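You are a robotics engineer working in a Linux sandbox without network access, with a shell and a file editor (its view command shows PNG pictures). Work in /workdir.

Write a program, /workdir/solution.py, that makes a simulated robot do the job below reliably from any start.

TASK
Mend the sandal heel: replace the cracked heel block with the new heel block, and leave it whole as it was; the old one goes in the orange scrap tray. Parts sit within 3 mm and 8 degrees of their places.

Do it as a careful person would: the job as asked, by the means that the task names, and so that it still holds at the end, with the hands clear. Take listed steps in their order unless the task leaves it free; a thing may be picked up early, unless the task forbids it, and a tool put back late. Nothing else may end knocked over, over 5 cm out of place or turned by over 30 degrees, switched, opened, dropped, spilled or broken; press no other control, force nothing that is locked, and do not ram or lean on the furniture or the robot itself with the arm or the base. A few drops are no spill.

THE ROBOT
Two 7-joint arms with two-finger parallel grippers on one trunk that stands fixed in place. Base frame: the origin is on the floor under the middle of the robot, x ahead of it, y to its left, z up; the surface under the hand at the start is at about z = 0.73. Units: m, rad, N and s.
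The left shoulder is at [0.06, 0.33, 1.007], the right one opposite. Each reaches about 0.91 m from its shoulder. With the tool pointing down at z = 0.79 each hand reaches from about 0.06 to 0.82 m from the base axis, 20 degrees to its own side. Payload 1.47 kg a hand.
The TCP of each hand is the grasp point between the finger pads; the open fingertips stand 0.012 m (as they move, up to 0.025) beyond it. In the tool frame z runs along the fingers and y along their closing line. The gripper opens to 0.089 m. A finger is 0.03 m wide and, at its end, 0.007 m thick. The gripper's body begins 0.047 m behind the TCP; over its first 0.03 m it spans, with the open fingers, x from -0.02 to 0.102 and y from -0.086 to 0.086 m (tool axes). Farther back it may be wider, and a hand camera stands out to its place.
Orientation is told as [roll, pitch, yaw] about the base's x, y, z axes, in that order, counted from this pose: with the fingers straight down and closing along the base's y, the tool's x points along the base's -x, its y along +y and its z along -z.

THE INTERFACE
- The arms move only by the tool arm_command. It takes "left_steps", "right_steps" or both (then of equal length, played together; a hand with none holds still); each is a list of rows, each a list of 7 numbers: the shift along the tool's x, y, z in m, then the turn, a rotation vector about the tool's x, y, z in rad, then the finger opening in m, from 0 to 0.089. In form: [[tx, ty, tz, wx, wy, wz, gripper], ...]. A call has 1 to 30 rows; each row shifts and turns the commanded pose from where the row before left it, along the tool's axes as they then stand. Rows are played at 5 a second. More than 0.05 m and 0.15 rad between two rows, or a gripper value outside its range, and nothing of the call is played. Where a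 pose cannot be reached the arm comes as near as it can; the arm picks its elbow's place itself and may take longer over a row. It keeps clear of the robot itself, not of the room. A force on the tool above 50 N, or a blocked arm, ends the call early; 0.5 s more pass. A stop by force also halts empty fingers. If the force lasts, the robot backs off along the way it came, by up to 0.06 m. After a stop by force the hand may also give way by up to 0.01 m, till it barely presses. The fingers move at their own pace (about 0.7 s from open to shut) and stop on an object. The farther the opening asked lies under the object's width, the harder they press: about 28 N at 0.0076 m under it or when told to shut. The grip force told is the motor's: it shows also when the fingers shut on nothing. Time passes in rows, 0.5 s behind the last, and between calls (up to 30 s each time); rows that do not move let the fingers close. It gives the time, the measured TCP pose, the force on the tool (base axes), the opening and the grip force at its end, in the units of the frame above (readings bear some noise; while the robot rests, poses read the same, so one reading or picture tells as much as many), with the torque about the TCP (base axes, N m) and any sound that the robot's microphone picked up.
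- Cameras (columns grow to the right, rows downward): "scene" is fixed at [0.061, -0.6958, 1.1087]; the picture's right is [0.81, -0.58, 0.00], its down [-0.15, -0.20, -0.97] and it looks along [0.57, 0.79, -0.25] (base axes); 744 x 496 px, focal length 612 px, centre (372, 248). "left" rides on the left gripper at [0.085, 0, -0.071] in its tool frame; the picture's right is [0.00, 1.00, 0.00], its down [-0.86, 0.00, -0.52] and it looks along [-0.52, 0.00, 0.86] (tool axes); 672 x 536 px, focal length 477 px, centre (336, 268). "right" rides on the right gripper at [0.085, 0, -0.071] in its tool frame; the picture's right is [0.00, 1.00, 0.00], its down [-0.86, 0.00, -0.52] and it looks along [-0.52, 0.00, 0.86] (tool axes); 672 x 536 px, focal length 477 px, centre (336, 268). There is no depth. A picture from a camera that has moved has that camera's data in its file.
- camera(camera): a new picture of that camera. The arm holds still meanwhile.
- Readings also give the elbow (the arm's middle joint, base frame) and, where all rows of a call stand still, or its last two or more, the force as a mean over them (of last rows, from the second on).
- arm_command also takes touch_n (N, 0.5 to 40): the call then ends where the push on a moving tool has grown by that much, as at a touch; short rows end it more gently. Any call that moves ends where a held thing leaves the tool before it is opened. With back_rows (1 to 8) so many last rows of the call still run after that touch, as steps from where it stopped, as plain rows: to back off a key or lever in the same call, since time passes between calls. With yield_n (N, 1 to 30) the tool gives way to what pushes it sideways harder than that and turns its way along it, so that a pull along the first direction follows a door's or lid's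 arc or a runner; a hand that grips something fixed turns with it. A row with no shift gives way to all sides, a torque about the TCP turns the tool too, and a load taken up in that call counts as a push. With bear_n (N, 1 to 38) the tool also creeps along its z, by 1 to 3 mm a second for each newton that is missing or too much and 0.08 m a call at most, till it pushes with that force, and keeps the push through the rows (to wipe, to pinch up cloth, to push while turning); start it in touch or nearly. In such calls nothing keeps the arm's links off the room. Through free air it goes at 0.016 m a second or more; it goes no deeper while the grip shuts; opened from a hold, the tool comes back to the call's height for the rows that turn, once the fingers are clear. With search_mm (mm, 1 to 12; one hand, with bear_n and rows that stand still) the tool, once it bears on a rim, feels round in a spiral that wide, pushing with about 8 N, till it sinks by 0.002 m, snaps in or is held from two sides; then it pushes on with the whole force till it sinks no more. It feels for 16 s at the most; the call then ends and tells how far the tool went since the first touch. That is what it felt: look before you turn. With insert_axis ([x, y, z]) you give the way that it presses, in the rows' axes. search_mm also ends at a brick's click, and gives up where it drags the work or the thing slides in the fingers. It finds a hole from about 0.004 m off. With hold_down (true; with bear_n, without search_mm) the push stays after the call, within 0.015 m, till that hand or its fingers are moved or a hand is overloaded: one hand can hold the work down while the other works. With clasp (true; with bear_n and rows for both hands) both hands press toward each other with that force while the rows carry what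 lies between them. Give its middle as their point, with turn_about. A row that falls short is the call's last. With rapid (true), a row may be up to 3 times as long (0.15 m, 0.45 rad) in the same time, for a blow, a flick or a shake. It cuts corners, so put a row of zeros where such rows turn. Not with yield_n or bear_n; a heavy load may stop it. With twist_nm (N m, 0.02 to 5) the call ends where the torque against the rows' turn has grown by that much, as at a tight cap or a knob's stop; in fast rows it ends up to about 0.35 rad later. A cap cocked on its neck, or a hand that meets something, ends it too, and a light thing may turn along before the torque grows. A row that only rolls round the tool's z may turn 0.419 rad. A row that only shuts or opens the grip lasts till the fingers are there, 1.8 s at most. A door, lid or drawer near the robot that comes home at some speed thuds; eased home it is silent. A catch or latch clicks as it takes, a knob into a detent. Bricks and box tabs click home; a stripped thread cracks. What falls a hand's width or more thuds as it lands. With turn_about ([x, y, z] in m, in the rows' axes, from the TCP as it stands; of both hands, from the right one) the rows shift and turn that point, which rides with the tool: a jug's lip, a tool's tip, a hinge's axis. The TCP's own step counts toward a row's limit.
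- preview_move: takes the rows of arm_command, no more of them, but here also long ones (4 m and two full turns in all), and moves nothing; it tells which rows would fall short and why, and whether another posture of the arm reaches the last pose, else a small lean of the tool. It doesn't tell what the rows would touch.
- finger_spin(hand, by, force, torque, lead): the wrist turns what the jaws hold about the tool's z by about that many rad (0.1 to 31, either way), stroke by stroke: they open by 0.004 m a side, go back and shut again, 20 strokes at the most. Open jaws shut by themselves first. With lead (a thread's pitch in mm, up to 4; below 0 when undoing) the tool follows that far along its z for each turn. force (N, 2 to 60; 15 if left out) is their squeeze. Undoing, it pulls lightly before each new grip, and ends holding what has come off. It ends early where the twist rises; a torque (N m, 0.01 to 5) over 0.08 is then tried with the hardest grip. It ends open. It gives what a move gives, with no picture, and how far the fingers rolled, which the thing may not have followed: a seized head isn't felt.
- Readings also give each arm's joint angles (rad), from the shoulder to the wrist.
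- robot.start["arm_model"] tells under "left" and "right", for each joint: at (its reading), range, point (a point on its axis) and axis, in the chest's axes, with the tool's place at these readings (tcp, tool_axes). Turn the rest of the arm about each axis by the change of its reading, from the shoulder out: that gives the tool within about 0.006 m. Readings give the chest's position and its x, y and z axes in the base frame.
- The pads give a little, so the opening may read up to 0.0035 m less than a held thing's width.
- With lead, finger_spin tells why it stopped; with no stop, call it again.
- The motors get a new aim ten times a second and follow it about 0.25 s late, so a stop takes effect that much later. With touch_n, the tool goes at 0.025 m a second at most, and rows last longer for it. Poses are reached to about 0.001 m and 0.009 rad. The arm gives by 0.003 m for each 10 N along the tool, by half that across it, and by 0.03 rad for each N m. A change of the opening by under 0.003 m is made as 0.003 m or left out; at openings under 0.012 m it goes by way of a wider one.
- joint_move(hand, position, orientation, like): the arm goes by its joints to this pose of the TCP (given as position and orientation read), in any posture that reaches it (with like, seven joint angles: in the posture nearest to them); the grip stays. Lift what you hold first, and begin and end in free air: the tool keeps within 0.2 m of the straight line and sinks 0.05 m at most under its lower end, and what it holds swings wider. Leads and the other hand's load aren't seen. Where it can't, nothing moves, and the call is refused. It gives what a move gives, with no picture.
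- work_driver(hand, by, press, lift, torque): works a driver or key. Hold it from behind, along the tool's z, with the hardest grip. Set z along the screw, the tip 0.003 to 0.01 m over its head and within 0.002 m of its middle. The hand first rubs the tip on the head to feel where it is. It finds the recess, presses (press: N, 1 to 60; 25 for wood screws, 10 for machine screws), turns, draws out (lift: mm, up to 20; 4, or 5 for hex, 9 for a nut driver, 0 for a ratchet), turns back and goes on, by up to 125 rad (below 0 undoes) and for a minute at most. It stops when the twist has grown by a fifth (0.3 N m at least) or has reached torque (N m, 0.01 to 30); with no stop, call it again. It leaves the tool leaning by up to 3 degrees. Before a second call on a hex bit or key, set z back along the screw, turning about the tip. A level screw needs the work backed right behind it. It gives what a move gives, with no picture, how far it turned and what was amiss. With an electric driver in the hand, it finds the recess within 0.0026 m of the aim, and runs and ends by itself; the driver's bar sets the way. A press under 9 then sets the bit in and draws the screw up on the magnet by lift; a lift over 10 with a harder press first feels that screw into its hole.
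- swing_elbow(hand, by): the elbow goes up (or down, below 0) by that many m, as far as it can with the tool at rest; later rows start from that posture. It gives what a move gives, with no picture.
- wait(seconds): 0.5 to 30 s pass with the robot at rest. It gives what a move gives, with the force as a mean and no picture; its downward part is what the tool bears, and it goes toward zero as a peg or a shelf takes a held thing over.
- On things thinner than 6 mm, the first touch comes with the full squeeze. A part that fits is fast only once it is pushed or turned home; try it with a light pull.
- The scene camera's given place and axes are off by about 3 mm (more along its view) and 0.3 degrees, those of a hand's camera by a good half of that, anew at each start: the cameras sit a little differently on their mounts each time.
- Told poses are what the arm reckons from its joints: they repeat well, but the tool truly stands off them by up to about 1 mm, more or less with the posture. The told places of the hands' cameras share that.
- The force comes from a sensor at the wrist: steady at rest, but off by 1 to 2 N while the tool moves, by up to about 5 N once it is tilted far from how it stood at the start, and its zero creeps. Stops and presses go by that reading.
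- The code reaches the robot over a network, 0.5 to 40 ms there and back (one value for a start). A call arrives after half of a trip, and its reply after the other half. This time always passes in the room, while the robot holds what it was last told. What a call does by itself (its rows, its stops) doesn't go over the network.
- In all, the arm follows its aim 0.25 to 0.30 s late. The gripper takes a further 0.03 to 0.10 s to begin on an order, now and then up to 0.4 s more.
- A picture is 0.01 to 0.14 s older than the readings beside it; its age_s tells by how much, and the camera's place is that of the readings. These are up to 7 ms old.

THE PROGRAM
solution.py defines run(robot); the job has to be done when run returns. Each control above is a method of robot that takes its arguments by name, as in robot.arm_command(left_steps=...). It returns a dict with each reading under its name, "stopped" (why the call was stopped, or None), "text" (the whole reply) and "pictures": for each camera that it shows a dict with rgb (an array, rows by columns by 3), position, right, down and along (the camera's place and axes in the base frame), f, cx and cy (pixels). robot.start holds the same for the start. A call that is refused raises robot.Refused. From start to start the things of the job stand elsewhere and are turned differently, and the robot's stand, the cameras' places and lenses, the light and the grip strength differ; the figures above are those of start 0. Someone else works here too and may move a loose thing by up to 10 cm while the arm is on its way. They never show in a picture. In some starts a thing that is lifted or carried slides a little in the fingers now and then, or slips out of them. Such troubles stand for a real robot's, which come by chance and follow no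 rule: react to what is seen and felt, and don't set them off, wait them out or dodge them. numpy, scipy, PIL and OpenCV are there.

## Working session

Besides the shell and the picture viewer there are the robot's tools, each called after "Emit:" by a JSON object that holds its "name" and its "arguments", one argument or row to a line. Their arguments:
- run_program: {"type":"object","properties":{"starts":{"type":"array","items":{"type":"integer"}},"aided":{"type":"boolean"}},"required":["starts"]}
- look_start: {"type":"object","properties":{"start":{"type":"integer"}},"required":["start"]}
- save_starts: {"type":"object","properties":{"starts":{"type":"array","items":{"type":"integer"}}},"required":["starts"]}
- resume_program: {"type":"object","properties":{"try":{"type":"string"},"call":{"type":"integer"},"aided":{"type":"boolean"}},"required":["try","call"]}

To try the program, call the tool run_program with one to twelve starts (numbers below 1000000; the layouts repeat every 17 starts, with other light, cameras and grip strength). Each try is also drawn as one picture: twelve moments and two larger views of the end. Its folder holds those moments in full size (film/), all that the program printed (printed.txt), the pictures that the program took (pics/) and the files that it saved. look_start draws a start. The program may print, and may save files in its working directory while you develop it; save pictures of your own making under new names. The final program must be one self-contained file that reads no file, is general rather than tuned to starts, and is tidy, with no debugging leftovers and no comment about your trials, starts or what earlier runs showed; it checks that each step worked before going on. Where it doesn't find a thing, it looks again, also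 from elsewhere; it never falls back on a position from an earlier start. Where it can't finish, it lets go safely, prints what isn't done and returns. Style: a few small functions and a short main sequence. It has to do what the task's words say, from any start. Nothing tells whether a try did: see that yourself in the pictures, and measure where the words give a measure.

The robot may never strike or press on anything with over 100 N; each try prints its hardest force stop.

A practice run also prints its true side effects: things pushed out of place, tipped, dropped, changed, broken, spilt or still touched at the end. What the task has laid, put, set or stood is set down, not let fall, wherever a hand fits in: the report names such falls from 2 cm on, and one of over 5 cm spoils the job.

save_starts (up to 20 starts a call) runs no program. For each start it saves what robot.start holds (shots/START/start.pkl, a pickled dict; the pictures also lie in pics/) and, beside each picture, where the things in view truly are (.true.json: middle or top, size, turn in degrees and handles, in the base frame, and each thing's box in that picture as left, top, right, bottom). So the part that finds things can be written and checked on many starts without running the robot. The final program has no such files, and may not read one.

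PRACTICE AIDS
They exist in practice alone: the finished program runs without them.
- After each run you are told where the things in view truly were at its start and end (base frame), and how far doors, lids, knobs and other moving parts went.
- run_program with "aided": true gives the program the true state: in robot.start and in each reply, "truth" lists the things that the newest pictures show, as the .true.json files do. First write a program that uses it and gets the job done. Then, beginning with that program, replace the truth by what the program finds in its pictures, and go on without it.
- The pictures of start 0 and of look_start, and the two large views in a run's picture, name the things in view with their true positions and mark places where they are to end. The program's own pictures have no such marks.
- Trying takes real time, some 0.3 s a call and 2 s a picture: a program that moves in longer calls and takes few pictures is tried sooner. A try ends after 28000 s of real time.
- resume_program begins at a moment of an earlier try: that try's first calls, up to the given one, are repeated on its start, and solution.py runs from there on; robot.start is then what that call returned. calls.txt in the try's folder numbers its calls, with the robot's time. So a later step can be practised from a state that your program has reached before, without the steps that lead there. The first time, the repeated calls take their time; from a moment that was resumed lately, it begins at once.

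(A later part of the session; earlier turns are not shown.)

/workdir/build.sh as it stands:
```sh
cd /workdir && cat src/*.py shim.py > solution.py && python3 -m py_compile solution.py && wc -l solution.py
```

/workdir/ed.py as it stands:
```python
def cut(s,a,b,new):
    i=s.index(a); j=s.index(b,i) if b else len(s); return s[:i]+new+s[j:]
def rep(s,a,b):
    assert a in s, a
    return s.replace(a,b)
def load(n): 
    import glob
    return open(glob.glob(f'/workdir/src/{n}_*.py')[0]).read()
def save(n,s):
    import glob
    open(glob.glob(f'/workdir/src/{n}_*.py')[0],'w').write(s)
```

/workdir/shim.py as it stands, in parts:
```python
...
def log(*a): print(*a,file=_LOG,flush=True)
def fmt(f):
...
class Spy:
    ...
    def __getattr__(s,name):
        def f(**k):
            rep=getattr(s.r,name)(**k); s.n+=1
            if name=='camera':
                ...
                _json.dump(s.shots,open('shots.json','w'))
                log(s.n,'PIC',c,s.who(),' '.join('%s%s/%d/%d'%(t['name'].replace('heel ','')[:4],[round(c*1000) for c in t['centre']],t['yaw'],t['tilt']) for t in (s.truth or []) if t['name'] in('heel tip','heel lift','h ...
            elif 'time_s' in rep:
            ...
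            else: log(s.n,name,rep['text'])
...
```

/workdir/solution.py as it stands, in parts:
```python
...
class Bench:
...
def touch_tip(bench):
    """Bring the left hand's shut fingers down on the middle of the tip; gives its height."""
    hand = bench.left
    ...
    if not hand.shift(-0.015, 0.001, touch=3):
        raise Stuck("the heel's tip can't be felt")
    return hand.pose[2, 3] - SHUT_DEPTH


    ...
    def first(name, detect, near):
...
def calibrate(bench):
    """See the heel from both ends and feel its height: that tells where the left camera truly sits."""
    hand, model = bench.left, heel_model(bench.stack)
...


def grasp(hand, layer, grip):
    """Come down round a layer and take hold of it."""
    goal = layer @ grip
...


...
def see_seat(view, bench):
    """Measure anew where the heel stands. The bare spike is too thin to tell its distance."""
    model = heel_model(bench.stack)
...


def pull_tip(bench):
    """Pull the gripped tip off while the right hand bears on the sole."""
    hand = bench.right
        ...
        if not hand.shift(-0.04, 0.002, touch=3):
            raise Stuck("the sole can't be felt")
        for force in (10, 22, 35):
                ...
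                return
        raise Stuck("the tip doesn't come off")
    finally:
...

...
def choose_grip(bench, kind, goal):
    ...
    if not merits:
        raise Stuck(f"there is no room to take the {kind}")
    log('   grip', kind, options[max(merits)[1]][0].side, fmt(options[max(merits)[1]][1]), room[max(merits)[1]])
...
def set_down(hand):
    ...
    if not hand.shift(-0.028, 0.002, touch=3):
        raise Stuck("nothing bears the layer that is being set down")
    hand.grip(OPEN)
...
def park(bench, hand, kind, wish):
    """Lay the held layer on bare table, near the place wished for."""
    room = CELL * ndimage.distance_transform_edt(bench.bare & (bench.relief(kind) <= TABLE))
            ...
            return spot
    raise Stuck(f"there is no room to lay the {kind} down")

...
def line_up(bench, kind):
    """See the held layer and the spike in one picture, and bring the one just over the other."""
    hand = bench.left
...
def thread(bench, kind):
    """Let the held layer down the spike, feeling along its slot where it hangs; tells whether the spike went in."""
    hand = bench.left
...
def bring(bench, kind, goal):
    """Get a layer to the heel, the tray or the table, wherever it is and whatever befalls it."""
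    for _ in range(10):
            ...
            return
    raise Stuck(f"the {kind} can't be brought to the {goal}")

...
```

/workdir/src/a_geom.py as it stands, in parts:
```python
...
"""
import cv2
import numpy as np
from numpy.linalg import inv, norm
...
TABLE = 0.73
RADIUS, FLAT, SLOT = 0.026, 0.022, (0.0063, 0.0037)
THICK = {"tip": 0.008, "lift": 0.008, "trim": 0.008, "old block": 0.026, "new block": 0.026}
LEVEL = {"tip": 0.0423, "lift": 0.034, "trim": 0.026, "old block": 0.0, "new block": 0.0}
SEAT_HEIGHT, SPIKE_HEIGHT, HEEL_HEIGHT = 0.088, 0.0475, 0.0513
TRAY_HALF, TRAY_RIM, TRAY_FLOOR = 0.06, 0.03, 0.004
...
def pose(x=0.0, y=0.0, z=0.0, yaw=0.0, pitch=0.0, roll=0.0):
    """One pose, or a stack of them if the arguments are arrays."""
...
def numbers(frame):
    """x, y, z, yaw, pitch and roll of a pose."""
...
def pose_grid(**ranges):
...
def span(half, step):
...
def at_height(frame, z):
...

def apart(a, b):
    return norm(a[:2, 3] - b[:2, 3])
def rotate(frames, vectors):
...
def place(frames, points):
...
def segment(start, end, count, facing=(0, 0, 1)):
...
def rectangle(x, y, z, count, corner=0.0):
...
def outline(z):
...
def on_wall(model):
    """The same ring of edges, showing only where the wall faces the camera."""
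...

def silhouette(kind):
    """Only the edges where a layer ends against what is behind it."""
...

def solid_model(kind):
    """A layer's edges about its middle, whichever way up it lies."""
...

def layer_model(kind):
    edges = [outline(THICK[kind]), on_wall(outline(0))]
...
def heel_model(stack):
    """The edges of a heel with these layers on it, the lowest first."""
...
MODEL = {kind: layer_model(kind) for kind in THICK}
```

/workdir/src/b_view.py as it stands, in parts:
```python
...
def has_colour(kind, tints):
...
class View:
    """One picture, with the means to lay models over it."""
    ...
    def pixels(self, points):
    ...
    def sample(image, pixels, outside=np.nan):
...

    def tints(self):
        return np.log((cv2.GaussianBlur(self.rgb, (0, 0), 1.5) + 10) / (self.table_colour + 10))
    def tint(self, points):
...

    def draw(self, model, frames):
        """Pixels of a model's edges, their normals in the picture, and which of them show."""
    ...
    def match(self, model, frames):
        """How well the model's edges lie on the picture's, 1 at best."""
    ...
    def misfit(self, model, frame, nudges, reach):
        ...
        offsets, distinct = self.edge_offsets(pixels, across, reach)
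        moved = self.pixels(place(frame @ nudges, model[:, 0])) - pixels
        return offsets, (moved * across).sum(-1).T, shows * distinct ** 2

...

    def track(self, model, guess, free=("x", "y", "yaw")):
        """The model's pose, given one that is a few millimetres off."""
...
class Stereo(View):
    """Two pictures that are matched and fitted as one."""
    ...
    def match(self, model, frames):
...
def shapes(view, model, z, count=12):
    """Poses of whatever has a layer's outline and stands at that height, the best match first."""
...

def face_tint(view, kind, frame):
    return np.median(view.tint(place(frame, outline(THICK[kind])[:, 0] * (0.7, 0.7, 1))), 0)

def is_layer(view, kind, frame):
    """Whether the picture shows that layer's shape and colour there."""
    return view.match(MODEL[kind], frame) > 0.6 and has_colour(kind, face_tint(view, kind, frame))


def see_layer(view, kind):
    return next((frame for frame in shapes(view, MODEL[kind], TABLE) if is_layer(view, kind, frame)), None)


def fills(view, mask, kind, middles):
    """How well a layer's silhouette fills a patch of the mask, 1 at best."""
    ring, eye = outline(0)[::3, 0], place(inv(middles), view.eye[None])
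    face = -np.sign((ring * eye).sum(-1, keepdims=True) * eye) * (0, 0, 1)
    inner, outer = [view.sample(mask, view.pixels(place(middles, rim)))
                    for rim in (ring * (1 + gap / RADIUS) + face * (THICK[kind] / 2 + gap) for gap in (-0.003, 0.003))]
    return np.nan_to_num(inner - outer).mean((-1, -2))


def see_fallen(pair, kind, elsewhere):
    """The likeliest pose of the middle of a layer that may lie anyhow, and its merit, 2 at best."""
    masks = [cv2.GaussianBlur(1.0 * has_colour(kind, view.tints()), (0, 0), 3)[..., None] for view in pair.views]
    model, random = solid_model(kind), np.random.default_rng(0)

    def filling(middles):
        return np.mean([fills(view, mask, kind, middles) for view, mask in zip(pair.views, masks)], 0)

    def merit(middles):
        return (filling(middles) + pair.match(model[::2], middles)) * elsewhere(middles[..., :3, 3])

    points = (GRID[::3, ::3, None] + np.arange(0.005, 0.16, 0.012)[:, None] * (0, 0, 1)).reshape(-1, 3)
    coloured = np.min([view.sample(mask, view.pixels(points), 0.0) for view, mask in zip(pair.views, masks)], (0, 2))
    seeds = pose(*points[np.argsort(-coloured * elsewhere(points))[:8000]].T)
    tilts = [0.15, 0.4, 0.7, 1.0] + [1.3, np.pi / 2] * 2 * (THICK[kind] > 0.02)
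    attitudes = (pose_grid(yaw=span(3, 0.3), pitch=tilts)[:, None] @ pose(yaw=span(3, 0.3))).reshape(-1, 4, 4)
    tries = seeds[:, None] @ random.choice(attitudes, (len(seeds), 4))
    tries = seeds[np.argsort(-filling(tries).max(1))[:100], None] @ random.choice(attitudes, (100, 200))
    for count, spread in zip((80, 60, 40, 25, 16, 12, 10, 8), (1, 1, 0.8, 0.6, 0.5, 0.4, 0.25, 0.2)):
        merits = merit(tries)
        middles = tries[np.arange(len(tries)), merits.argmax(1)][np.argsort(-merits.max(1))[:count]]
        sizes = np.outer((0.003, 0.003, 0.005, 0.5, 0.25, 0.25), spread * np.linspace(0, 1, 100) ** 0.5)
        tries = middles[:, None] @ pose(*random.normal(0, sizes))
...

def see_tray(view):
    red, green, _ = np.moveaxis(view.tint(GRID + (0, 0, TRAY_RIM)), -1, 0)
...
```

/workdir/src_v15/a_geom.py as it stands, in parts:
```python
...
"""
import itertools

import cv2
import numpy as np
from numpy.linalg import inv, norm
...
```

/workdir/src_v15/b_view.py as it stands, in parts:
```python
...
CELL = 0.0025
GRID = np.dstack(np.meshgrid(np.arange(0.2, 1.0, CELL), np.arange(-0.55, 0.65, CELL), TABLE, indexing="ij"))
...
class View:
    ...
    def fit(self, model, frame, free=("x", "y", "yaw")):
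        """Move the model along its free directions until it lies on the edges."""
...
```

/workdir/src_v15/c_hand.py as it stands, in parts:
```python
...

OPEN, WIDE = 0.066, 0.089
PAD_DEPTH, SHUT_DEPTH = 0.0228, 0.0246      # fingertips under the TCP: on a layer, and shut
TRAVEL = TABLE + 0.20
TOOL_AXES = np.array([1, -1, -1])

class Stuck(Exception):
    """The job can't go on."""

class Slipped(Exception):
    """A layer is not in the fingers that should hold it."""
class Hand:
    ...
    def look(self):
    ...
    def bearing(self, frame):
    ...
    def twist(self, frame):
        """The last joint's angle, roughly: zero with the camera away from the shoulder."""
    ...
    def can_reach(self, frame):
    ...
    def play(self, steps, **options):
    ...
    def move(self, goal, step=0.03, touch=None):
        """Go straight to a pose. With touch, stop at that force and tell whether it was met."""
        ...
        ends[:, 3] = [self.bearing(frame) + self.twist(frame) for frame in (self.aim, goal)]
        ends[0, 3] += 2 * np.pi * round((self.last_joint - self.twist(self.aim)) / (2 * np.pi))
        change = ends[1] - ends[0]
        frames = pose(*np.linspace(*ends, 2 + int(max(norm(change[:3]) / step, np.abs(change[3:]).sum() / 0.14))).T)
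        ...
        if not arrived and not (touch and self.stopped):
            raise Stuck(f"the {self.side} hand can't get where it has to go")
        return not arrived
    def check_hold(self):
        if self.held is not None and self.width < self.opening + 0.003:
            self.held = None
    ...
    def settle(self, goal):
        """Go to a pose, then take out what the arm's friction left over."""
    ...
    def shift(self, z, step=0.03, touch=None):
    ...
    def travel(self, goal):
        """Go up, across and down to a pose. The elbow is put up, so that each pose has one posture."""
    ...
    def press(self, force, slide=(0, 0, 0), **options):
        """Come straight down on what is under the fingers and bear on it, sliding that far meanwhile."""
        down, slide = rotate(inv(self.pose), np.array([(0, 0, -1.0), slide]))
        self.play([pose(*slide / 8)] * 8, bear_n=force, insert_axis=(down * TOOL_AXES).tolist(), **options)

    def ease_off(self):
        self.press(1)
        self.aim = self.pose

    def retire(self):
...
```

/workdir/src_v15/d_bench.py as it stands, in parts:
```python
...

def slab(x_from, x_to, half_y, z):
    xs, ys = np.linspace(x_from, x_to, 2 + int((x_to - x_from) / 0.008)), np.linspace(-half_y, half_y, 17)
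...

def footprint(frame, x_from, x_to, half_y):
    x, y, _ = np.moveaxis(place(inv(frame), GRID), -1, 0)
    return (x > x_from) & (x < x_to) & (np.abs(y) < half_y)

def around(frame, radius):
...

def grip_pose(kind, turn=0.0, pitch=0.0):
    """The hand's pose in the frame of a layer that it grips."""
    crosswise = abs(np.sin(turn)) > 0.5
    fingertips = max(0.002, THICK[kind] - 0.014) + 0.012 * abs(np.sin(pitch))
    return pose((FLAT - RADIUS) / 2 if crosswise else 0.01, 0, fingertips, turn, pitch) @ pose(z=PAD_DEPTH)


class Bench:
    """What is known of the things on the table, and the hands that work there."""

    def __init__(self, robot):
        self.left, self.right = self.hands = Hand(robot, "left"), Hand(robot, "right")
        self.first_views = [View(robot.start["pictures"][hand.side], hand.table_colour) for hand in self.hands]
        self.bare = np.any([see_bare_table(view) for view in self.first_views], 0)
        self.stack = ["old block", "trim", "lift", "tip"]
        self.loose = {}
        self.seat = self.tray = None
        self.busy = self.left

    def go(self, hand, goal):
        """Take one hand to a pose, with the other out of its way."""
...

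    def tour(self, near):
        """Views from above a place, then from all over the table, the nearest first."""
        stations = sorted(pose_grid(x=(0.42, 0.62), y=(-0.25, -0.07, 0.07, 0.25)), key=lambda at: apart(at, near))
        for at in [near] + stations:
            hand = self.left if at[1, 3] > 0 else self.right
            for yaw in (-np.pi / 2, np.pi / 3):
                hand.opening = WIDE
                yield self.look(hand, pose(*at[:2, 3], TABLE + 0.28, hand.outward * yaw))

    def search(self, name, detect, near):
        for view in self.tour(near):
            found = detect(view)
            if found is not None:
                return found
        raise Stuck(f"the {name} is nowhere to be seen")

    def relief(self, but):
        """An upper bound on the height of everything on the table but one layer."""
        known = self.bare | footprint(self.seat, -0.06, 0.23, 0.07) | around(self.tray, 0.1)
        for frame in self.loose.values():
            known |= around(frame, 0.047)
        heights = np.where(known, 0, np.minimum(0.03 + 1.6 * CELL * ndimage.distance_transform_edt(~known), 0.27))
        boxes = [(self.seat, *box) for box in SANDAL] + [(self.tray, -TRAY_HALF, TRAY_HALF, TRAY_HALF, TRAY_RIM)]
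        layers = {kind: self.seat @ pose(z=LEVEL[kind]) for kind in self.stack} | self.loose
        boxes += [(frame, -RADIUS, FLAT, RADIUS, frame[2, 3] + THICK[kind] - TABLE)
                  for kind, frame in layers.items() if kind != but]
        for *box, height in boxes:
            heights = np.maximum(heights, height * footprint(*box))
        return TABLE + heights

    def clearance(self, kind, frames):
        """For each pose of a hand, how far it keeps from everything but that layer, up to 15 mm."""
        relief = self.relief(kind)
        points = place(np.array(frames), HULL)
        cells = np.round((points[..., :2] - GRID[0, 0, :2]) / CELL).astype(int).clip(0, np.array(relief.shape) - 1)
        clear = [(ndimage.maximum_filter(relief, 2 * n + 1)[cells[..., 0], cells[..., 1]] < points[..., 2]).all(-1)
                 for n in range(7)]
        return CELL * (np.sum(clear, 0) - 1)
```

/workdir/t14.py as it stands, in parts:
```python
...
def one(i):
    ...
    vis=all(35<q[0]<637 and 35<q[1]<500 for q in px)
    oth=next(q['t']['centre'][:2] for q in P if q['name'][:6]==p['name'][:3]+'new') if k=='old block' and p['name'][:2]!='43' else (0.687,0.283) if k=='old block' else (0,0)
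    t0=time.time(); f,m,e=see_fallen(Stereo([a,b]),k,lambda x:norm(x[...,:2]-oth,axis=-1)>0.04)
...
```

```bash
cd /workdir && python3 - <<'E'
from ed import *
s=load('a')
s=cut(s,"def solid_model(","def layer_model(",'''def fallen_model(kind):
    """A layer's edges, whichever way up it lies. The black tip shows none but its silhouette."""
    corner = (FLAT, RADIUS, 0), (FLAT, RADIUS, THICK[kind]), 1 + int(THICK[kind] / 0.008)
    half = np.vstack([outline(THICK[kind]), on_wall(outline(THICK[kind]))[::2], rectangle(*SLOT, THICK[kind], 1),
                      segment(*corner, (1, 0, 0)), segment(*corner, (0, 1, 0))])
    return silhouette(kind) if kind == "tip" else np.vstack([half, moved(half, flipped(kind))])


''')
s=rep(s,'def silhouette(','''def moved(model, frame):
    return rotate(frame, model) + [frame[:3, 3], (0, 0, 0), (0, 0, 0)]


def silhouette(''')
s=rep(s,'def apart(','''def flipped(kind):
    return pose(z=THICK[kind], roll=np.pi)


def apart(''')
save('a',s)

s=load('b')
s=rep(s,"        moved = self.pixels(place(frame @ nudges, model[:, 0])) - pixels\n        return offsets, (moved * across)","        shifts = self.pixels(place(frame @ nudges, model[:, 0])) - pixels\n        return offsets, (shifts * across)")
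s=cut(s,"    def tints(self)","    def draw(",'''    def tint(self, points=None):
        """The colour at these points, or all over the picture."""
        rgb = cv2.GaussianBlur(self.rgb, (0, 0), 1.5) if points is None else self.sample(self.rgb, self.pixels(points), 0)
        return np.log((rgb + 10) / (self.table_colour + 10))

''')
s=rep(s,'def track(self, model, guess, free=("x", "y", "yaw"))','def track(self, model, guess, free=("x", "y", "z", "yaw"))')
s=cut(s,"def face_tint(","def see_tray(",'''def is_layer(view, kind, frame):
    """Whether the picture shows that layer's shape and colour there."""
    face = view.tint(place(frame, outline(THICK[kind])[:, 0] * (0.7, 0.7, 1)))
    return view.match(MODEL[kind], frame) > 0.6 and has_colour(kind, np.median(face, 0))


def see_block(view):
    found = shapes(view, MODEL["new block"], TABLE)
    return next((frame for frame in found if is_layer(view, "new block", frame)), None)


def see_heel(view, stack):
    model = heel_model(stack)
    found = shapes(view, model, TABLE + SEAT_HEIGHT) if stack else []
    return next((seat for seat in found if view.match(model, seat) > 0.65
                 and is_layer(view, stack[-1], seat @ pose(z=LEVEL[stack[-1]]))), None)


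def fills(view, mask, kind, frames):
    """How well a layer's silhouette fills a patch of the mask, 1 at best."""
    ring, eye, half = outline(0)[::3, 0], place(inv(frames), view.eye[None]), THICK[kind] / 2
    face = -np.sign((ring * eye).sum(-1, keepdims=True) * eye)
    rims = [ring * (1 + gap / RADIUS) + (half + face * (half + gap)) * (0, 0, 1) for gap in (-0.003, 0.003)]
    inner, outer = [view.sample(mask, view.pixels(place(frames, rim))) for rim in rims]
    return np.nan_to_num(inner - outer).mean((-1, -2))


def climb(merit, tries, random):
    """Keep the best pose of each row of tries, and shake ever fewer of them ever more gently."""
    for count, spread in zip((80, 60, 40, 25, 16, 12, 10, 8), (1, 1, 0.8, 0.6, 0.5, 0.4, 0.25, 0)):
        merits = merit(tries)
        frames = tries[np.arange(len(tries)), merits.argmax(1)][np.argsort(-merits.max(1))[:count]]
        sizes = np.outer((0.003, 0.003, 0.005, 0.5, 0.25, 0.25), spread * np.linspace(0, 1, 100) ** 0.5)
        tries = frames[:, None] @ pose(*random.normal(0, sizes))
    return frames


def see_fallen(pair, kind, vacant):
    """The likeliest pose of a layer that may lie anyhow, behind its merit, which is about 2 at best."""
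    masks = {view: cv2.GaussianBlur(1.0 * has_colour(kind, view.tint()), (0, 0), 3)[..., None] for view in pair.views}
    model, random = fallen_model(kind), np.random.default_rng(0)

    def filling(frames):
        return np.mean([fills(view, mask, kind, frames) for view, mask in masks.items()], 0)

    def merit(frames):
        level = frames[..., 2, 2] > 0.99999
        return (filling(frames) + pair.match(model[::2], frames) + 0.1 * level) * vacant(frames[..., :3, 3])

    points = (GRID[::3, ::3, None] + np.arange(0.005, 0.16, 0.012)[:, None] * (0, 0, 1)).reshape(-1, 3)
    coloured = np.min([view.sample(mask, view.pixels(points), 0.0) for view, mask in masks.items()], (0, 2))
    middles = pose(*points[np.argsort(-coloured * vacant(points))[:8000]].T)[:, None]
    tilts = [0.15, 0.4, 0.7, 1.0] + [1.3, np.pi / 2] * 2 * ("block" in kind)
    attitudes = np.vstack(pose_grid(yaw=span(3, 0.3), pitch=tilts)[:, None] @ pose(0, 0, -THICK[kind] / 2, span(3, 0.3)))
    middles = middles[np.argsort(-filling(middles @ random.choice(attitudes, (8000, 4))).max(1))[:100]]
    rough = climb(merit, middles @ random.choice(attitudes, (100, 200)), random)
    best = max([pair.fit(model, frame, ("x", "y", "z", "yaw", "pitch", "roll")) for frame in rough]
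               + [pair.fit(model, pose(*numbers(frame)[:4]), ("x", "y", "z", "yaw")) for frame in rough], key=merit)
    return merit(best), best


def shows_pocket(view, tip):
    """Whether the tip's underside, with the pocket for the spike, faces the camera."""
    pocket = rectangle(*SLOT, THICK["tip"], 5, 0.001)
    log('   pocket', view.match(pocket, view.track(pocket, tip, ("x", "y"))))
    return view.match(pocket, view.track(pocket, tip, ("x", "y"))) > 0.55


''')
save('b',s)

s=load('c')
s=rep(s,'''class Slipped(Exception):''','''class Blocked(Stuck):
    """A hand didn't get where it was sent."""


class Slipped(Exception):''')
s=rep(s,"""raise Stuck(f"the {self.side} hand can't""","""raise Blocked(f"the {self.side} hand can't""")
s=rep(s,"""        ends[0, 3] += 2 * np.pi * round((self.last_joint - self.twist(self.aim)) / (2 * np.pi))
""","""        if self.last_joint * self.twist(self.aim) < -6:
            ends[0, 3] += 2 * np.pi * np.sign(self.last_joint)
""")
save('c',s)

s=load('d')
s=cut(s,"def slab(","def footprint(",'''def slab(x_from, x_to, half_y, z, gap=0.0):
    xs, ys = np.linspace(x_from, x_to, 2 + int((x_to - x_from) / 0.008)), np.linspace(gap, half_y, 9)
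    return np.array([(x, side * y, z) for x in xs for y in ys for side in (-1, 1)])


# The underside of an open hand: fingers, knuckles, palm, camera, back and wrist.
HULL = np.vstack([slab(-0.015, 0.015, 0.046, -0.02, 0.028), slab(-0.016, 0.016, 0.053, 0.0, 0.028),
                  slab(-0.016, 0.016, 0.06, 0.025), slab(-0.01, 0.01, 0.071, 0.043), slab(-0.01, 0.01, 0.08, 0.058),
                  slab(-0.022, 0.038, 0.055, 0.045), slab(0.04, 0.11, 0.022, 0.06), slab(0.1, 0.115, 0.022, 0.1),
                  slab(-0.056, -0.02, 0.02, 0.08), slab(-0.06, 0.06, 0.06, 0.13), slab(-0.12, 0.12, 0.1, 0.2)])

# Boxes round the cradle, the sandal and the spike, in the seat's frame: x from, x to, half width, height.
SANDAL = [(-0.04, 0.212, 0.05, 0.012), (-0.037, 0.0, 0.022, 0.088), (-0.025, 0.03, 0.035, 0.088),
          *[(x, x + 0.005, 0.04, 0.079 + 0.42 * x) for x in np.arange(0.028, 0.08, 0.004)],
          *[(x, 0.21, 0.047, 0.079 + 0.42 * x) for x in np.arange(0.08, 0.142, 0.004)],
          (-0.006, 0.006, 0.004, 0.137)]


''')
s=cut(s,"def grip_pose(","class Bench",'''def grip_pose(kind, turn=0.0, pitch=0.0):
    """The hand's pose in the frame of a layer that it grips."""
    sine, lean = np.sin(turn), 0.012 * np.sin(pitch)
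    corner = 0.002 + (FLAT - 0.002) * abs(sine) + (RADIUS - 0.002) * abs(np.cos(turn))
    return (pose(0.01 * (abs(sine) < 0.1), 0, max(0.002, THICK[kind] - 0.014), turn)
            @ pose(-lean, np.sign(sine) * (RADIUS - corner) / 2, abs(lean), pitch=pitch) @ pose(z=PAD_DEPTH))


''')
s=rep(s,'''        self.first_views = [View(robot.start["pictures"][hand.side], hand.table_colour) for hand in self.hands]
''','''        self.first_views = [View(robot.start["pictures"][hand.side], hand.table_colour) for hand in self.hands]
''')
s=rep(s,"self.seat = self.tray = None","self.seat = self.tray = self.heel_top = None")
s=cut(s,"    def tour(","    def relief(",'''    def tour(self, near):
        """Pairs of views from above a place, then from all over the table, the nearest first."""
        stations = pose_grid(x=(0.38, 0.5, 0.62, 0.74), y=(-0.25, -0.05, 0.15, 0.35))
        for at in [near] + sorted(stations, key=lambda at: apart(at, near)):
            hand = self.left if at[1, 3] > -0.06 else self.right
            camera = pose(at[0, 3] + 0.04, at[1, 3], TABLE + 0.35, hand.bearing(at), -0.3)
            yield Stereo([self.look(hand, camera @ pose(-0.085, y, -0.071)) for y in (-0.04, 0.04)])

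    def search(self, name, detect, views, near):
        """Find a thing in these views, or else on a tour."""
        for view in itertools.chain(views, (view for pair in self.tour(near) for view in pair.views)):
            found = detect(view)
            if found is not None:
                return found
        raise Stuck(f"the {name} is nowhere to be seen")

    def layers(self, but):
        placed = {kind: self.seat @ pose(z=LEVEL[kind]) for kind in self.stack} | self.loose
        return [(kind, frame) for kind, frame in placed.items() if kind != but]

    def find_fallen(self, kind, near):
        """Search for a layer that may lie anyhow. The longer that takes, the poorer a view of it will do."""
        def vacant(points):
            return np.all([norm(points - frame[:3, 3], axis=-1) > (0.04 if THICK[other] + THICK[kind] > 0.04 else 0.005)
                           for other, frame in self.layers(kind)], 0)

        sightings = []
        for pair in self.tour(near):
            sightings.append(see_fallen(pair, kind, vacant))
            log('   sighting', kind, round(sightings[-1][0], 2), fmt(sightings[-1][1]))
            merit, layer = max(sightings, key=lambda sighting: sighting[0])
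            if merit > max(1.2, 1.6 - 0.08 * len(sightings)):
                if layer[2, 2] > 0.99 and layer[2, 3] < TABLE + 0.005:
                    return at_height(pose(*numbers(layer)[:4]), TABLE)
                return layer if layer[:3, 2] @ (-0.2, 0.1, 1) > 0 else layer @ flipped(kind)
        raise Stuck(f"the {kind} is nowhere to be seen")

''')
s=cut(s,"        layers = {kind: self.seat","        return TABLE + heights",'''        for *box, height in boxes:
            heights = np.maximum(heights, height * footprint(*box))
        for kind, frame in self.layers(but):
            on_table = footprint(pose(*numbers(frame)[:4]), -RADIUS, FLAT, RADIUS)
            heights = np.maximum(heights, (frame[2, 3] + THICK[kind] - TABLE) * on_table)
''')
s=rep(s,'''    x, y, _ = np.moveaxis(place(inv(frame), GRID), -1, 0)
''','''    x, y = [row[0] * GRID[:, :1, 0] + row[1] * GRID[:1, :, 1] + row[3] for row in inv(pose(*numbers(frame)[:4]))[:2]]
''')
s=rep(s,"footprint(pose(*numbers(frame)[:4]), -RADIUS","footprint(frame, -RADIUS")
s=cut(s,"        for *box, height in boxes:","        return TABLE + heights",'''        boxes += [(frame, -RADIUS, FLAT, RADIUS, frame[2, 3] + THICK[kind] - TABLE) for kind, frame in self.layers(but)]
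        for *box, height in boxes:
            heights = np.maximum(heights, height * footprint(*box))
''')
save('d',s)
s=load('a'); s=rep(s,"import cv2\n","import itertools\n\nimport cv2\n"); save('a',s)
E
cat > src/e_job.py <<'E'


# ------------------------------------------------------- finding the parts

def survey(bench):
    """Find the tray, the heel and the new block."""
    middle = pose(0.62, 0.07, TABLE + 0.28, -np.pi / 2)
    views = [bench.look(bench.left, middle)] + bench.first_views
    bench.tray = bench.search("scrap tray", see_tray, views, middle)
    bench.seat = bench.search("heel", lambda view: see_heel(view, bench.stack), views[:1], middle)
    bench.loose["new block"] = bench.search("new block", see_block, views, middle)


def over_heel(turn=0.0):
    return pose(z=0.112, yaw=turn) @ pose(x=0.01)


def touch_tip(bench):
    """Bring the left hand's shut fingers down on the middle of the tip; gives its height."""
    hand = bench.left
    hand.grip(0)
    hand.settle(bench.seat @ pose(z=HEEL_HEIGHT + SHUT_DEPTH + 0.007))
    if not hand.shift(-0.015, 0.001, touch=3):
        raise Stuck("the heel's tip can't be felt")
    return hand.pose[2, 3] - SHUT_DEPTH


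def calibrate(bench):
    """See the heel from both ends and feel its height: that tells where the left camera truly sits."""
    hand, model = bench.left, heel_model(bench.stack)
    back, front = [bench.look(hand, bench.seat @ over_heel(turn)).track(model, bench.seat) for turn in (np.pi, 0.0)]
    bench.seat = at_height(front @ pose(*numbers(inv(front) @ back) / 2), bench.seat[2, 3])
    bench.heel_top = touch_tip(bench)
    bench.seat = at_height(bench.seat, bench.heel_top - HEEL_HEIGHT)
    hand.eye_shift = rotate(inv(hand.pose), bench.seat[:3, 3] - front[:3, 3])
    hand.shift(0.03)


def look_at_heel(bench, viewpoint):
    """Measure anew where the heel stands. The bare spike is too thin to tell its distance."""
    model = heel_model(bench.stack)
    for _ in range(3):
        view = bench.look(bench.left, bench.seat @ viewpoint)
        seat = view.track(model, bench.seat, ("x", "y", "z") if bench.stack else ("x", "y"))
        log('   seat', len(bench.stack), fmt(seat), view.match(model, seat))
        if view.match(model, seat) > 0.45:
            bench.seat = seat
            break
        if bench.stack:
            bench.seat = bench.search("heel", lambda view: see_heel(view, bench.stack), [view], bench.seat)
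    return view


def see_held(view, hand, kind):
    """Measure how the layer now sits in the fingers; tells whether it could be made out."""
    pads, layer = hand.pose @ pose(z=-PAD_DEPTH), pose(z=PAD_DEPTH) @ hand.held
    rim, model = moved(silhouette(kind), layer), moved(MODEL[kind], layer)
    for edges in (rim, model):
        edges[:, 0, 1] = edges[:, 0, 1].clip(0.0003 - hand.width / 2, hand.width / 2 - 0.0003)
    slides = pose_grid(x=span(0.005, 0.0007), z=span(0.006, 0.0007) - 0.002, pitch=span(0.27, 0.03))
    found = view.fit(model, view.best(np.vstack([rim, rim, model]), pads @ slides), ("x", "y", "z", "pitch"))
    log('   held', kind, fmt(inv(pads) @ found), view.match(model, found))
    if view.match(model, found) < 0.45:
        return False
    hand.held = inv(hand.pose) @ found @ layer
    return True


def sits_on_heel(bench, kind):
    home = bench.seat @ pose(z=LEVEL[kind])
    view = bench.look(bench.left, bench.seat @ over_heel())
    layer = view.track(MODEL[kind], home)
    log('   sits', kind, fmt(inv(home) @ layer), view.match(MODEL[kind], layer))
    return view.match(MODEL[kind], layer) > 0.65 and norm((layer - home)[:3, 3]) < 0.004


def locate(bench, kind, spot):
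    """See where a layer lies that was laid on a spot, or lost: on the heel, in the tray, on the table or astray."""
    near = bench.busy.pose if spot is None else spot
    bench.stack = [other for other in bench.stack if other != kind]
    bench.loose.pop(kind, None)
    if apart(near, bench.seat) < 0.04 and sits_on_heel(bench, kind):
        bench.stack.append(kind)
        return "heel"
    layer = None
    if spot is not None:
        view = bench.busy.look()
        layer = view.track(MODEL[kind], at_height(spot, TABLE + 0.002))
        log('   locate', kind, fmt(layer), view.match(MODEL[kind], layer))
        layer = at_height(layer, TABLE) if view.match(MODEL[kind], layer) > 0.7 else None
    bench.loose[kind] = layer = bench.find_fallen(kind, near) if layer is None else layer
    if np.abs(numbers(inv(bench.tray) @ layer @ pose(z=THICK[kind] / 2))[:3]).max() < 0.035:
        return "tray"
    return "table" if on_table(layer) else "astray"


# ----------------------------------------------------------- taking layers

GRIPS = list(itertools.product(np.radians(np.arange(0, 360, 30)), np.arange(-0.8, 0.7, 0.2)))


def on_table(layer):
    return layer[2, 3] < TABLE + 0.001


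def grasp(hand, layer, grip):
    """Come down round a layer and take hold of it."""
    goal = layer @ grip
    hand.move(goal @ pose(z=0.02), 0.015)
    if hand.move(goal, 0.005, touch=6):
        raise Slipped
    hand.settle(goal)
    hand.grip(SQUEEZE)
    hand.held = inv(grip)
    hand.check_hold()


def pull_tip(bench):
    """Pull the gripped tip off while the right hand bears on the sole."""
    hand = bench.right
    spot = bench.seat @ pose(0.08, 0, 0.02)
    hold = pose(*spot[:3, 3], hand.bearing(spot) + np.pi / 2, 0, -0.7) @ pose(z=SHUT_DEPTH)
    free = pose(z=0.02) @ bench.left.aim
    hand.opening = 0
    hand.travel(hold @ pose(z=0.12))
    hand.move(pose(z=0.025) @ hold, 0.015)
    try:
        if not hand.shift(-0.04, 0.002, touch=3):
            raise Stuck("the sole can't be felt")
        for force in (10, 22, 35):
            hand.press(force, hold_down=True)
            if not bench.left.move(free, 0.002, touch=force + 5):
                bench.left.travel(ASIDE @ at_height(free, TRAVEL))
                return
        raise Stuck("the tip doesn't come off")
    finally:
        hand.ease_off()
        hand.shift(0.025, 0.01)
        hand.move(hold @ pose(z=0.12))


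def unstack(bench, kind):
    """Take the top layer off the spike and carry it clear of the sandal."""
    hand, turn = bench.left, np.pi if kind == "tip" else 0.0
    hand.opening = OPEN
    look_at_heel(bench, over_heel(turn))
    grasp(hand, bench.seat @ pose(z=LEVEL[kind]), grip_pose(kind, turn))
    if kind == "tip":
        pull_tip(bench)
    elif hand.shift(SPIKE_HEIGHT - LEVEL[kind] + 0.004, 0.005, touch=6):
        hand.shift(-0.05, 0.005, touch=10)
        raise Slipped
    else:
        hand.travel(ASIDE @ at_height(hand.aim, TRAVEL))
    bench.stack.remove(kind)
    return hand


def can_deliver(bench, hand, held, goal):
    """Whether a layer that is held like this can be taken straight to its goal."""
    if goal == "heel":
        square = abs(np.sin(2 * numbers(inv(held))[3])) < 0.2 and held[2, 2] > 0.96
        return hand is bench.left and square and hand.can_reach(bench.seat @ pose(z=0.03) @ inv(held))
    return goal == "table" or hand.can_reach(pose(*bench.tray[:2, 3], TABLE + 0.04, hand.bearing(bench.tray)))


def choose_grip(bench, kind, goal):
    """The hand and grip with most room. Best are upright, untried ones that take the layer to its goal at once."""
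    options = []
    for hand, (turn, pitch) in itertools.product(bench.hands, GRIPS):
        grip = grip_pose(kind, turn, pitch)
        frame = bench.loose[kind] @ grip
        if frame[2, 2] > 0.55 and abs(frame[2, 1]) < 0.4 and hand.can_reach(frame):
            tried = sum(apart(frame, old) < 0.02 and np.abs(frame - old).max() < 0.3 for old in bench.failed)
            cost = (0.005 * (abs(pitch) + np.arccos(min(frame[2, 2], 1))) + 0.001 * (turn > 0) + 0.001 * abs(np.sin(turn))
                    + 0.003 * abs(np.sin(2 * turn)) + 0.01 * tried - 0.008 * can_deliver(bench, hand, inv(grip), goal))
            options.append((hand, grip, frame, cost))
    room = bench.clearance(kind, [option[2] for option in options]) if options else []
    merits = [(free - option[3], index) for index, (option, free) in enumerate(zip(options, room)) if free >= 0]
    if not merits:
        raise Stuck(f"there is no room to take the {kind}")
    log('   grip', kind, options[max(merits)[1]][0].side, fmt(options[max(merits)[1]][1]), room[max(merits)[1]])
    return options[max(merits)[1]][:2]


def pick_up(bench, kind, goal):
    """Take a loose layer."""
    hand, grip = choose_grip(bench, kind, goal)
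    layer = bench.loose[kind]
    bench.failed.append(layer @ grip)
    hand.opening = OPEN
    view = bench.look(hand, pose(z=0.06) @ layer @ grip)
    seen = view.track(MODEL[kind], layer)
    log('   pick', kind, fmt(seen), view.match(MODEL[kind], seen))
    if view.match(MODEL[kind], seen) > 0.6:
        layer = at_height(seen, TABLE) if on_table(layer) else seen
    elif on_table(layer):
        raise Slipped
    grasp(hand, layer, grip)
    if hand.move(pose(z=0.025) @ hand.aim @ pose(z=0.025), 0.015, touch=None if on_table(layer) else 8):
        raise Slipped
    del bench.loose[kind], bench.failed[-1]
    return hand


def turn_over(bench):
    """Pass the tip from the left hand to the right one, which takes it from the other face."""
    giver, taker = bench.hands
    bench.go(giver, pose(0.42, 0.02, TABLE + 0.28, 0, -0.8, -np.pi / 2))
    see_held(giver.look(), giver, "tip")
    tip = giver.pose @ giver.held @ flipped("tip")
    facing = pose(0, 0, 0, 0, 0.8, np.pi / 2)
    grip = max((grip_pose("tip", turn) for turn in QUARTERS), key=lambda grip: np.trace(inv(facing) @ tip @ grip))
    taker.opening = OPEN
    taker.travel(tip @ grip @ pose(z=0.08))
    grasp(taker, tip, grip)
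    giver.grip(OPEN)
    giver.move(giver.aim @ pose(z=0.08))
    return taker


# ----------------------------------------------------------- laying layers

def set_down(bench, hand, spot):
    """Lower the held layer onto a spot until it rests, and let go of it."""
    bench.go(hand, pose(z=0.04) @ spot @ inv(hand.held))
    if hand.shift(-0.028, 0.005, touch=4):
        bench.bare &= ~around(spot, 0.04)
    elif not hand.shift(-0.025, 0.002, touch=3):
        raise Stuck("nothing bears the layer that is being set down")
    hand.grip(OPEN)
    hand.shift(0.06, 0.015)
    return spot


def park(bench, hand, kind, wish):
    """Lay the held layer on bare table, near the place wished for."""
    room = CELL * ndimage.distance_transform_edt(bench.bare & (bench.relief(kind) <= TABLE))
    points = GRID[::4, ::4][room[::4, ::4] > 0.07]
    points = points[np.argsort(norm((points - wish[:3, 3]) * (1, 4 if wish is RELAY else 1, 0), axis=1))[:200]]
    for turn in QUARTERS if len(points) else ():
        spots = pose(*points.T, numbers(wish)[3] + turn)
        for spot, free in zip(spots, bench.clearance(kind, spots @ inv(hand.held))):
            if free > 0.012 and hand.can_reach(spot @ inv(hand.held)):
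                return set_down(bench, hand, spot)
    raise Stuck(f"there is no room to lay the {kind} down")


def scrap(bench, hand):
    """Lay the held layer in the tray, and see that the tray has stayed put."""
    def find_tray():
        view = bench.look(hand, pose(*bench.tray[:2, 3], TRAVEL + 0.07, hand.bearing(bench.tray)))
        bench.tray = bench.search("scrap tray", see_tray, [view], bench.tray)

    find_tray()
    spot = min(bench.tray @ pose(yaw=QUARTERS), key=lambda at: abs(hand.twist(at @ inv(hand.held))))
    set_down(bench, hand, spot)
    find_tray()
    return spot


def line_up(bench, kind):
    """See the held layer and the spike in one picture, and bring the one just over the other."""
    hand = bench.left
    clear = pose(z=SPIKE_HEIGHT + 0.02) @ inv(hand.held)
    if not see_held(look_at_heel(bench, pose(*(-0.03 * clear[:2, 0])) @ clear), hand, kind):
        return False
    ready = bench.seat @ pose(z=SPIKE_HEIGHT + 0.005) @ inv(hand.held)
    hand.move(at_height(hand.aim, ready[2, 3] + 0.01))
    hand.settle(ready)
    return True


def thread(bench, kind):
    """Let the held layer down the spike, feeling along its slot where it hangs; tells whether the spike went in."""
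    hand = bench.left
    along, idle = bench.seat[:3, 0], hand.force

    def sink(force, slide=0.0):
        for _ in range(4):
            before = hand.pose[2, 3]
            hand.press(force, slide * along)
            slide, height = 0.0, (inv(bench.seat) @ hand.pose @ hand.held)[2, 3]
            log('   short', round(height - LEVEL[kind], 4))
            if before - hand.pose[2, 3] < 0.002 or height < LEVEL[kind] + 0.002:
                break
        return height

    entered = max(SPIKE_HEIGHT - 0.007, LEVEL[kind] + 0.003)
    height = sink(4)
    way = 1 if (hand.force - idle) @ along > 0 else -1
    for slide in (1, 1, 1, -3, -1, -1, -1):
        if height > entered:
            height = sink(5, 0.0006 * way * slide)
    if LEVEL[kind] + 0.004 < height < entered:
        height = sink(10)
    hand.ease_off()
    return height < entered


def mount(bench, kind):
    """Put the held layer on the spike. If it won't go, lay it down to be taken afresh."""
    hand = bench.left
    if kind == "tip" and shows_pocket(hand.look(), hand.pose @ hand.held):
        return park(bench, turn_over(bench), kind, RELAY)
    hand.heard = ""
    for _ in range(3):
        if line_up(bench, kind):
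            if thread(bench, kind):
                hand.grip(OPEN)
                return bench.seat
            bench.seat = at_height(bench.seat, (hand.pose @ hand.held)[2, 3] - SPIKE_HEIGHT)
            hand.shift(0.012, 0.003, touch=5)
    return park(bench, hand, kind, ASIDE @ bench.seat)


# ----------------------------------------------------------------- the job

def bring(bench, kind, goal):
    """Get a layer to the heel, the tray or the table, wherever it is and whatever befalls it."""
    for _ in range(12):
        try:
            hand = unstack(bench, kind) if kind in bench.stack else pick_up(bench, kind, goal)
            if not can_deliver(bench, hand, hand.held, goal):
                spot = park(bench, hand, kind, RELAY)
            elif goal == "table":
                spot = park(bench, hand, kind, ASIDE @ bench.seat)
            else:
                spot = mount(bench, kind) if goal == "heel" else scrap(bench, hand)
        except (Slipped, Blocked) as trouble:
            log('SLIPPED', kind, repr(trouble))
            spot = let_go(bench, kind)
        if locate(bench, kind, spot) == goal:
            return
    raise Stuck(f"the {kind} can't be brought to the {goal}")


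def let_go(bench, kind):
    """Empty the hands after a mishap; gives the spot where the layer was laid, if one still held it."""
    for hand in bench.hands:
        if hand.held is not None and kind not in bench.stack:
            with contextlib.suppress(Slipped):
                return park(bench, hand, kind, RELAY)
    bench.busy.grip(OPEN)
    return None


def press_tip_home(bench):
    """Press on the tip, harder each time, until it snaps or the heel is as low as it was."""
    hand = bench.left
    for extra in (0, 0.001, 0.002, None):
        top = touch_tip(bench)
        log('   top', top - bench.heel_top)
        if top < bench.heel_top + (0.0015 if "snap" in hand.heard else 0.0004 if extra != 0 else -1):
            return
        if extra is None:
            raise Stuck("the tip doesn't snap home")
        for force in (14, 20, 26, 32, 38):
            if "snap" not in hand.heard:
                hand.press(force)
        if extra and "snap" not in hand.heard:
            hand.play([pose(z=-extra / 4)] * 4)
        hand.ease_off()
        hand.shift(0.015, 0.01)


def run(robot):
    bench = Bench(robot)
    to_do = [("tip", "table"), ("lift", "table"), ("trim", "table"), ("old block", "tray"),
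             ("new block", "heel"), ("trim", "heel"), ("lift", "heel"), ("tip", "heel")]
    try:
        survey(bench)
        calibrate(bench)
        log('   calib', fmt(bench.seat), bench.left.eye_shift)
        while to_do:
            bring(bench, *to_do[0])
            del to_do[0]
        press_tip_home(bench)
    except (Stuck, robot.Refused) as trouble:
        log(_tb.format_exc())
        print(f"Stopped: {trouble}. Not done:", *(f"{kind} to the {goal}," for kind, goal in to_do), "tip pressed home.")
        with contextlib.suppress(Stuck, robot.Refused):
            let_go(bench, to_do[0][0] if to_do else "tip")
    for hand in bench.hands:
        with contextlib.suppress(Stuck, Slipped, robot.Refused):
            hand.retire()
E
python3 - <<'E'
from ed import *
s=load('c')
s=rep(s,"OPEN, WIDE = 0.066, 0.089","SQUEEZE, OPEN, WIDE = 0.039, 0.066, 0.089")
s=rep(s,"self.width < self.opening + 0.003","self.width < SQUEEZE + 0.004")
s=rep(s,"""insert_axis=(down * TOOL_AXES).tolist(), **options)
""","""insert_axis=(down * TOOL_AXES).tolist(), **options)
        self.aim = self.pose
        self.check_hold()
""")
s=rep(s,"""        self.press(1)
        self.aim = self.pose
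""","""        self.press(1)
""")
save('c',s)
s=load('d')
s=rep(s,"        self.loose = {}\n","        self.loose = {}\n        self.failed = []                    # hand poses at which a grip came to nothing\n")
s=rep(s,"def slab(",'''QUARTERS = np.array([0, 0.5, -0.5, 1]) * np.pi
ASIDE = pose(-0.16, 0.08)                   # from the heel to where its layers wait
RELAY = pose(0.45, 0.0, TABLE)              # where both hands reach


def slab(''')
save('d',s)
E
./build.sh; grep -h "left the tool" runs/01[45]*/log.txt | cut -c1-600 | head -3
```

```text
1056 solution.py
90 t131 L bring>unstack>shift>move 11 {'touch_n': 6} [0.6098, 0.2214, 0.8775] [-0.003, 0.002, 1.574] F [-0.4, 0.2, 0.1] w 0.0413 el 1.26 j7 -1.325 STOP:stopped in row 6 (left hand): the held thing left the tool; the comman ['stopped in row 6 (left hand): the held thing left the tool; the commanded pose is now the measured one']
181 t250 L mount>line_up>look>go>travel>move 5  [0.4509, 0.1095, 0.8816] [0.004, 0.0, 1.583] F [-0.4, 0.0, 0.2] w 0.0428 el 1.3 j7 -1.019 STOP:stopped in row 4 (left hand): the held thing left the tool; the comman ['stopped in row 4 (left hand): the held thing left the tool; the commanded pose is now the measured one']
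146 t216 L bring>pick_up>shift>move 4  [0.6562, 0.3055, 0.8142] [0.004, -0.002, -1.087] F [-0.1, 0.1, 0.5] w 0.0433 el 1.22 j7 1.918 STOP:stopped in row 4 (left hand): the held thing left the tool; the comman ['stopped in row 4 (left hand): the held thing left the tool; the commanded pose is now the measured one']
```

```bash
cd /workdir && python3 - <<'E'
from ed import *
s=load('a'); s=rep(s,"import itertools\n","import contextlib\nimport itertools\n"); save('a',s)
s=load('c')
s=rep(s,"self.held is not None and self.width < SQUEEZE + 0.004:",'self.held is not None and (self.width < SQUEEZE + 0.004 or "left the tool" in str(self.stopped)):')
save('c',s)
s=load('d')
s=rep(s,"ASIDE = pose(-0.16, 0.08)                   # from the heel to where its layers wait","ASIDE = pose(-0.08, -0.16)                  # where the layers wait, in the seat's frame")
s=rep(s,"[(self.seat, *box) for box in SANDAL] + [(self.tray, -TRAY_HALF, TRAY_HALF, TRAY_HALF, TRAY_RIM)]\n","[(self.seat, *box) for box in SANDAL] + [(self.tray, -TRAY_HALF, TRAY_HALF, TRAY_HALF, TRAY_FLOOR)]\n        boxes += [(side, TRAY_HALF - 0.01, TRAY_HALF, TRAY_HALF, TRAY_RIM) for side in self.tray @ pose(yaw=QUARTERS)]\n")
save('d',s)
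s=load('e')
s=rep(s,"""                bench.left.travel(ASIDE @ at_height(free, TRAVEL))
                return
""","""                return carry_off(bench)
""")
s=rep(s,"def pull_tip(",'''def carry_off(bench):
    """Take the layer that has just come off the spike away from the sandal."""
    bench.stack.pop()
    bench.left.move(at_height(bench.seat @ pose(-0.1, -0.11) @ inv(bench.left.held), TRAVEL))
    return bench.left


def pull_tip(''')
s=cut(s,'''    if kind == "tip":
        pull_tip''',"def can_deliver",'''    if kind == "tip":
        return pull_tip(bench)
    if hand.shift(SPIKE_HEIGHT - LEVEL[kind] + 0.01, 0.005, touch=6):
        hand.shift(-0.06, 0.005, touch=10)
        raise Slipped
    return carry_off(bench)


''')
s=s.replace("ASIDE @ bench.seat","bench.seat @ ASIDE")
s=rep(s,"if np.abs(numbers(inv(bench.tray) @ layer @ pose(z=THICK[kind] / 2))[:3]).max() < 0.035:","if all(np.abs(inv(bench.tray) @ layer @ pose(z=THICK[kind] / 2))[:3, 3] < (0.045, 0.045, TRAY_RIM)):")
s=cut(s,"def press_tip_home(","def run(",'''def press_tip_home(bench):
    """Press on the tip ever harder until it snaps, then feel that the heel is as low as it was."""
    hand = bench.left
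    touch_tip(bench)
    for force in (14, 20, 26, 32, 38, 42, 46):
        if "snap" in hand.heard:
            break
        if force <= MOST_BEARING:
            hand.press(force)
        else:
            hand.play([pose(z=-0.0004)] * 3)
    hand.ease_off()
    hand.shift(0.015, 0.01)
    proud = touch_tip(bench) - bench.heel_top
    log('   top', proud)
    if proud > (0.001 if "snap" in hand.heard else 0.0004):
        raise Stuck("the tip doesn't snap home")


''')
save('e',s)
s=load('c'); s=rep(s,"TOOL_AXES = ","MOST_BEARING = 38                           # what the arm can press with by itself\nTOOL_AXES = "); save('c',s)
E
./build.sh; cat > t15.py <<'E'
from dev import *
from scipy.spatial import cKDTree
H=np.vstack([HULL[HULL[:,2]<0.15],slab(-.06,.06,.06,.19),slab(-.06,.06,.06,.25)])
for x in (.61,.71):
  for y in (.08,.23):
    seat=pose(x,y,.818,-np.pi/2); spot=seat@pose(.08,0,.02); b=np.arctan2(spot[1,3]+.33,x-.06)
    R=cKDTree(place(pose(*spot[:3,3],b+np.pi/2,0,-.7)@pose(z=SHUT_DEPTH),H[(H[:,2]>0.03)]))
    a=seat@pose(z=.0623)@grip_pose('tip',np.pi); e=at_height(seat@pose(-.1,-.11)@grip_pose('tip',np.pi),TRAVEL)
    print(x,y,[round(1000*R.query(place(a+(e-a)*t,H))[0].min()) for t in np.linspace(0,1,9)])
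E
python3 t15.py
```

```text
1062 solution.py
0.61 0.08 [19, 17, 11, 17, 29, 42, 59, 69, 79]
0.61 0.23 [28, 31, 30, 34, 46, 59, 72, 82, 93]
0.71 0.08 [16, 12, 6, 11, 23, 38, 54, 63, 74]
0.71 0.23 [25, 24, 21, 26, 38, 51, 65, 76, 86]
```

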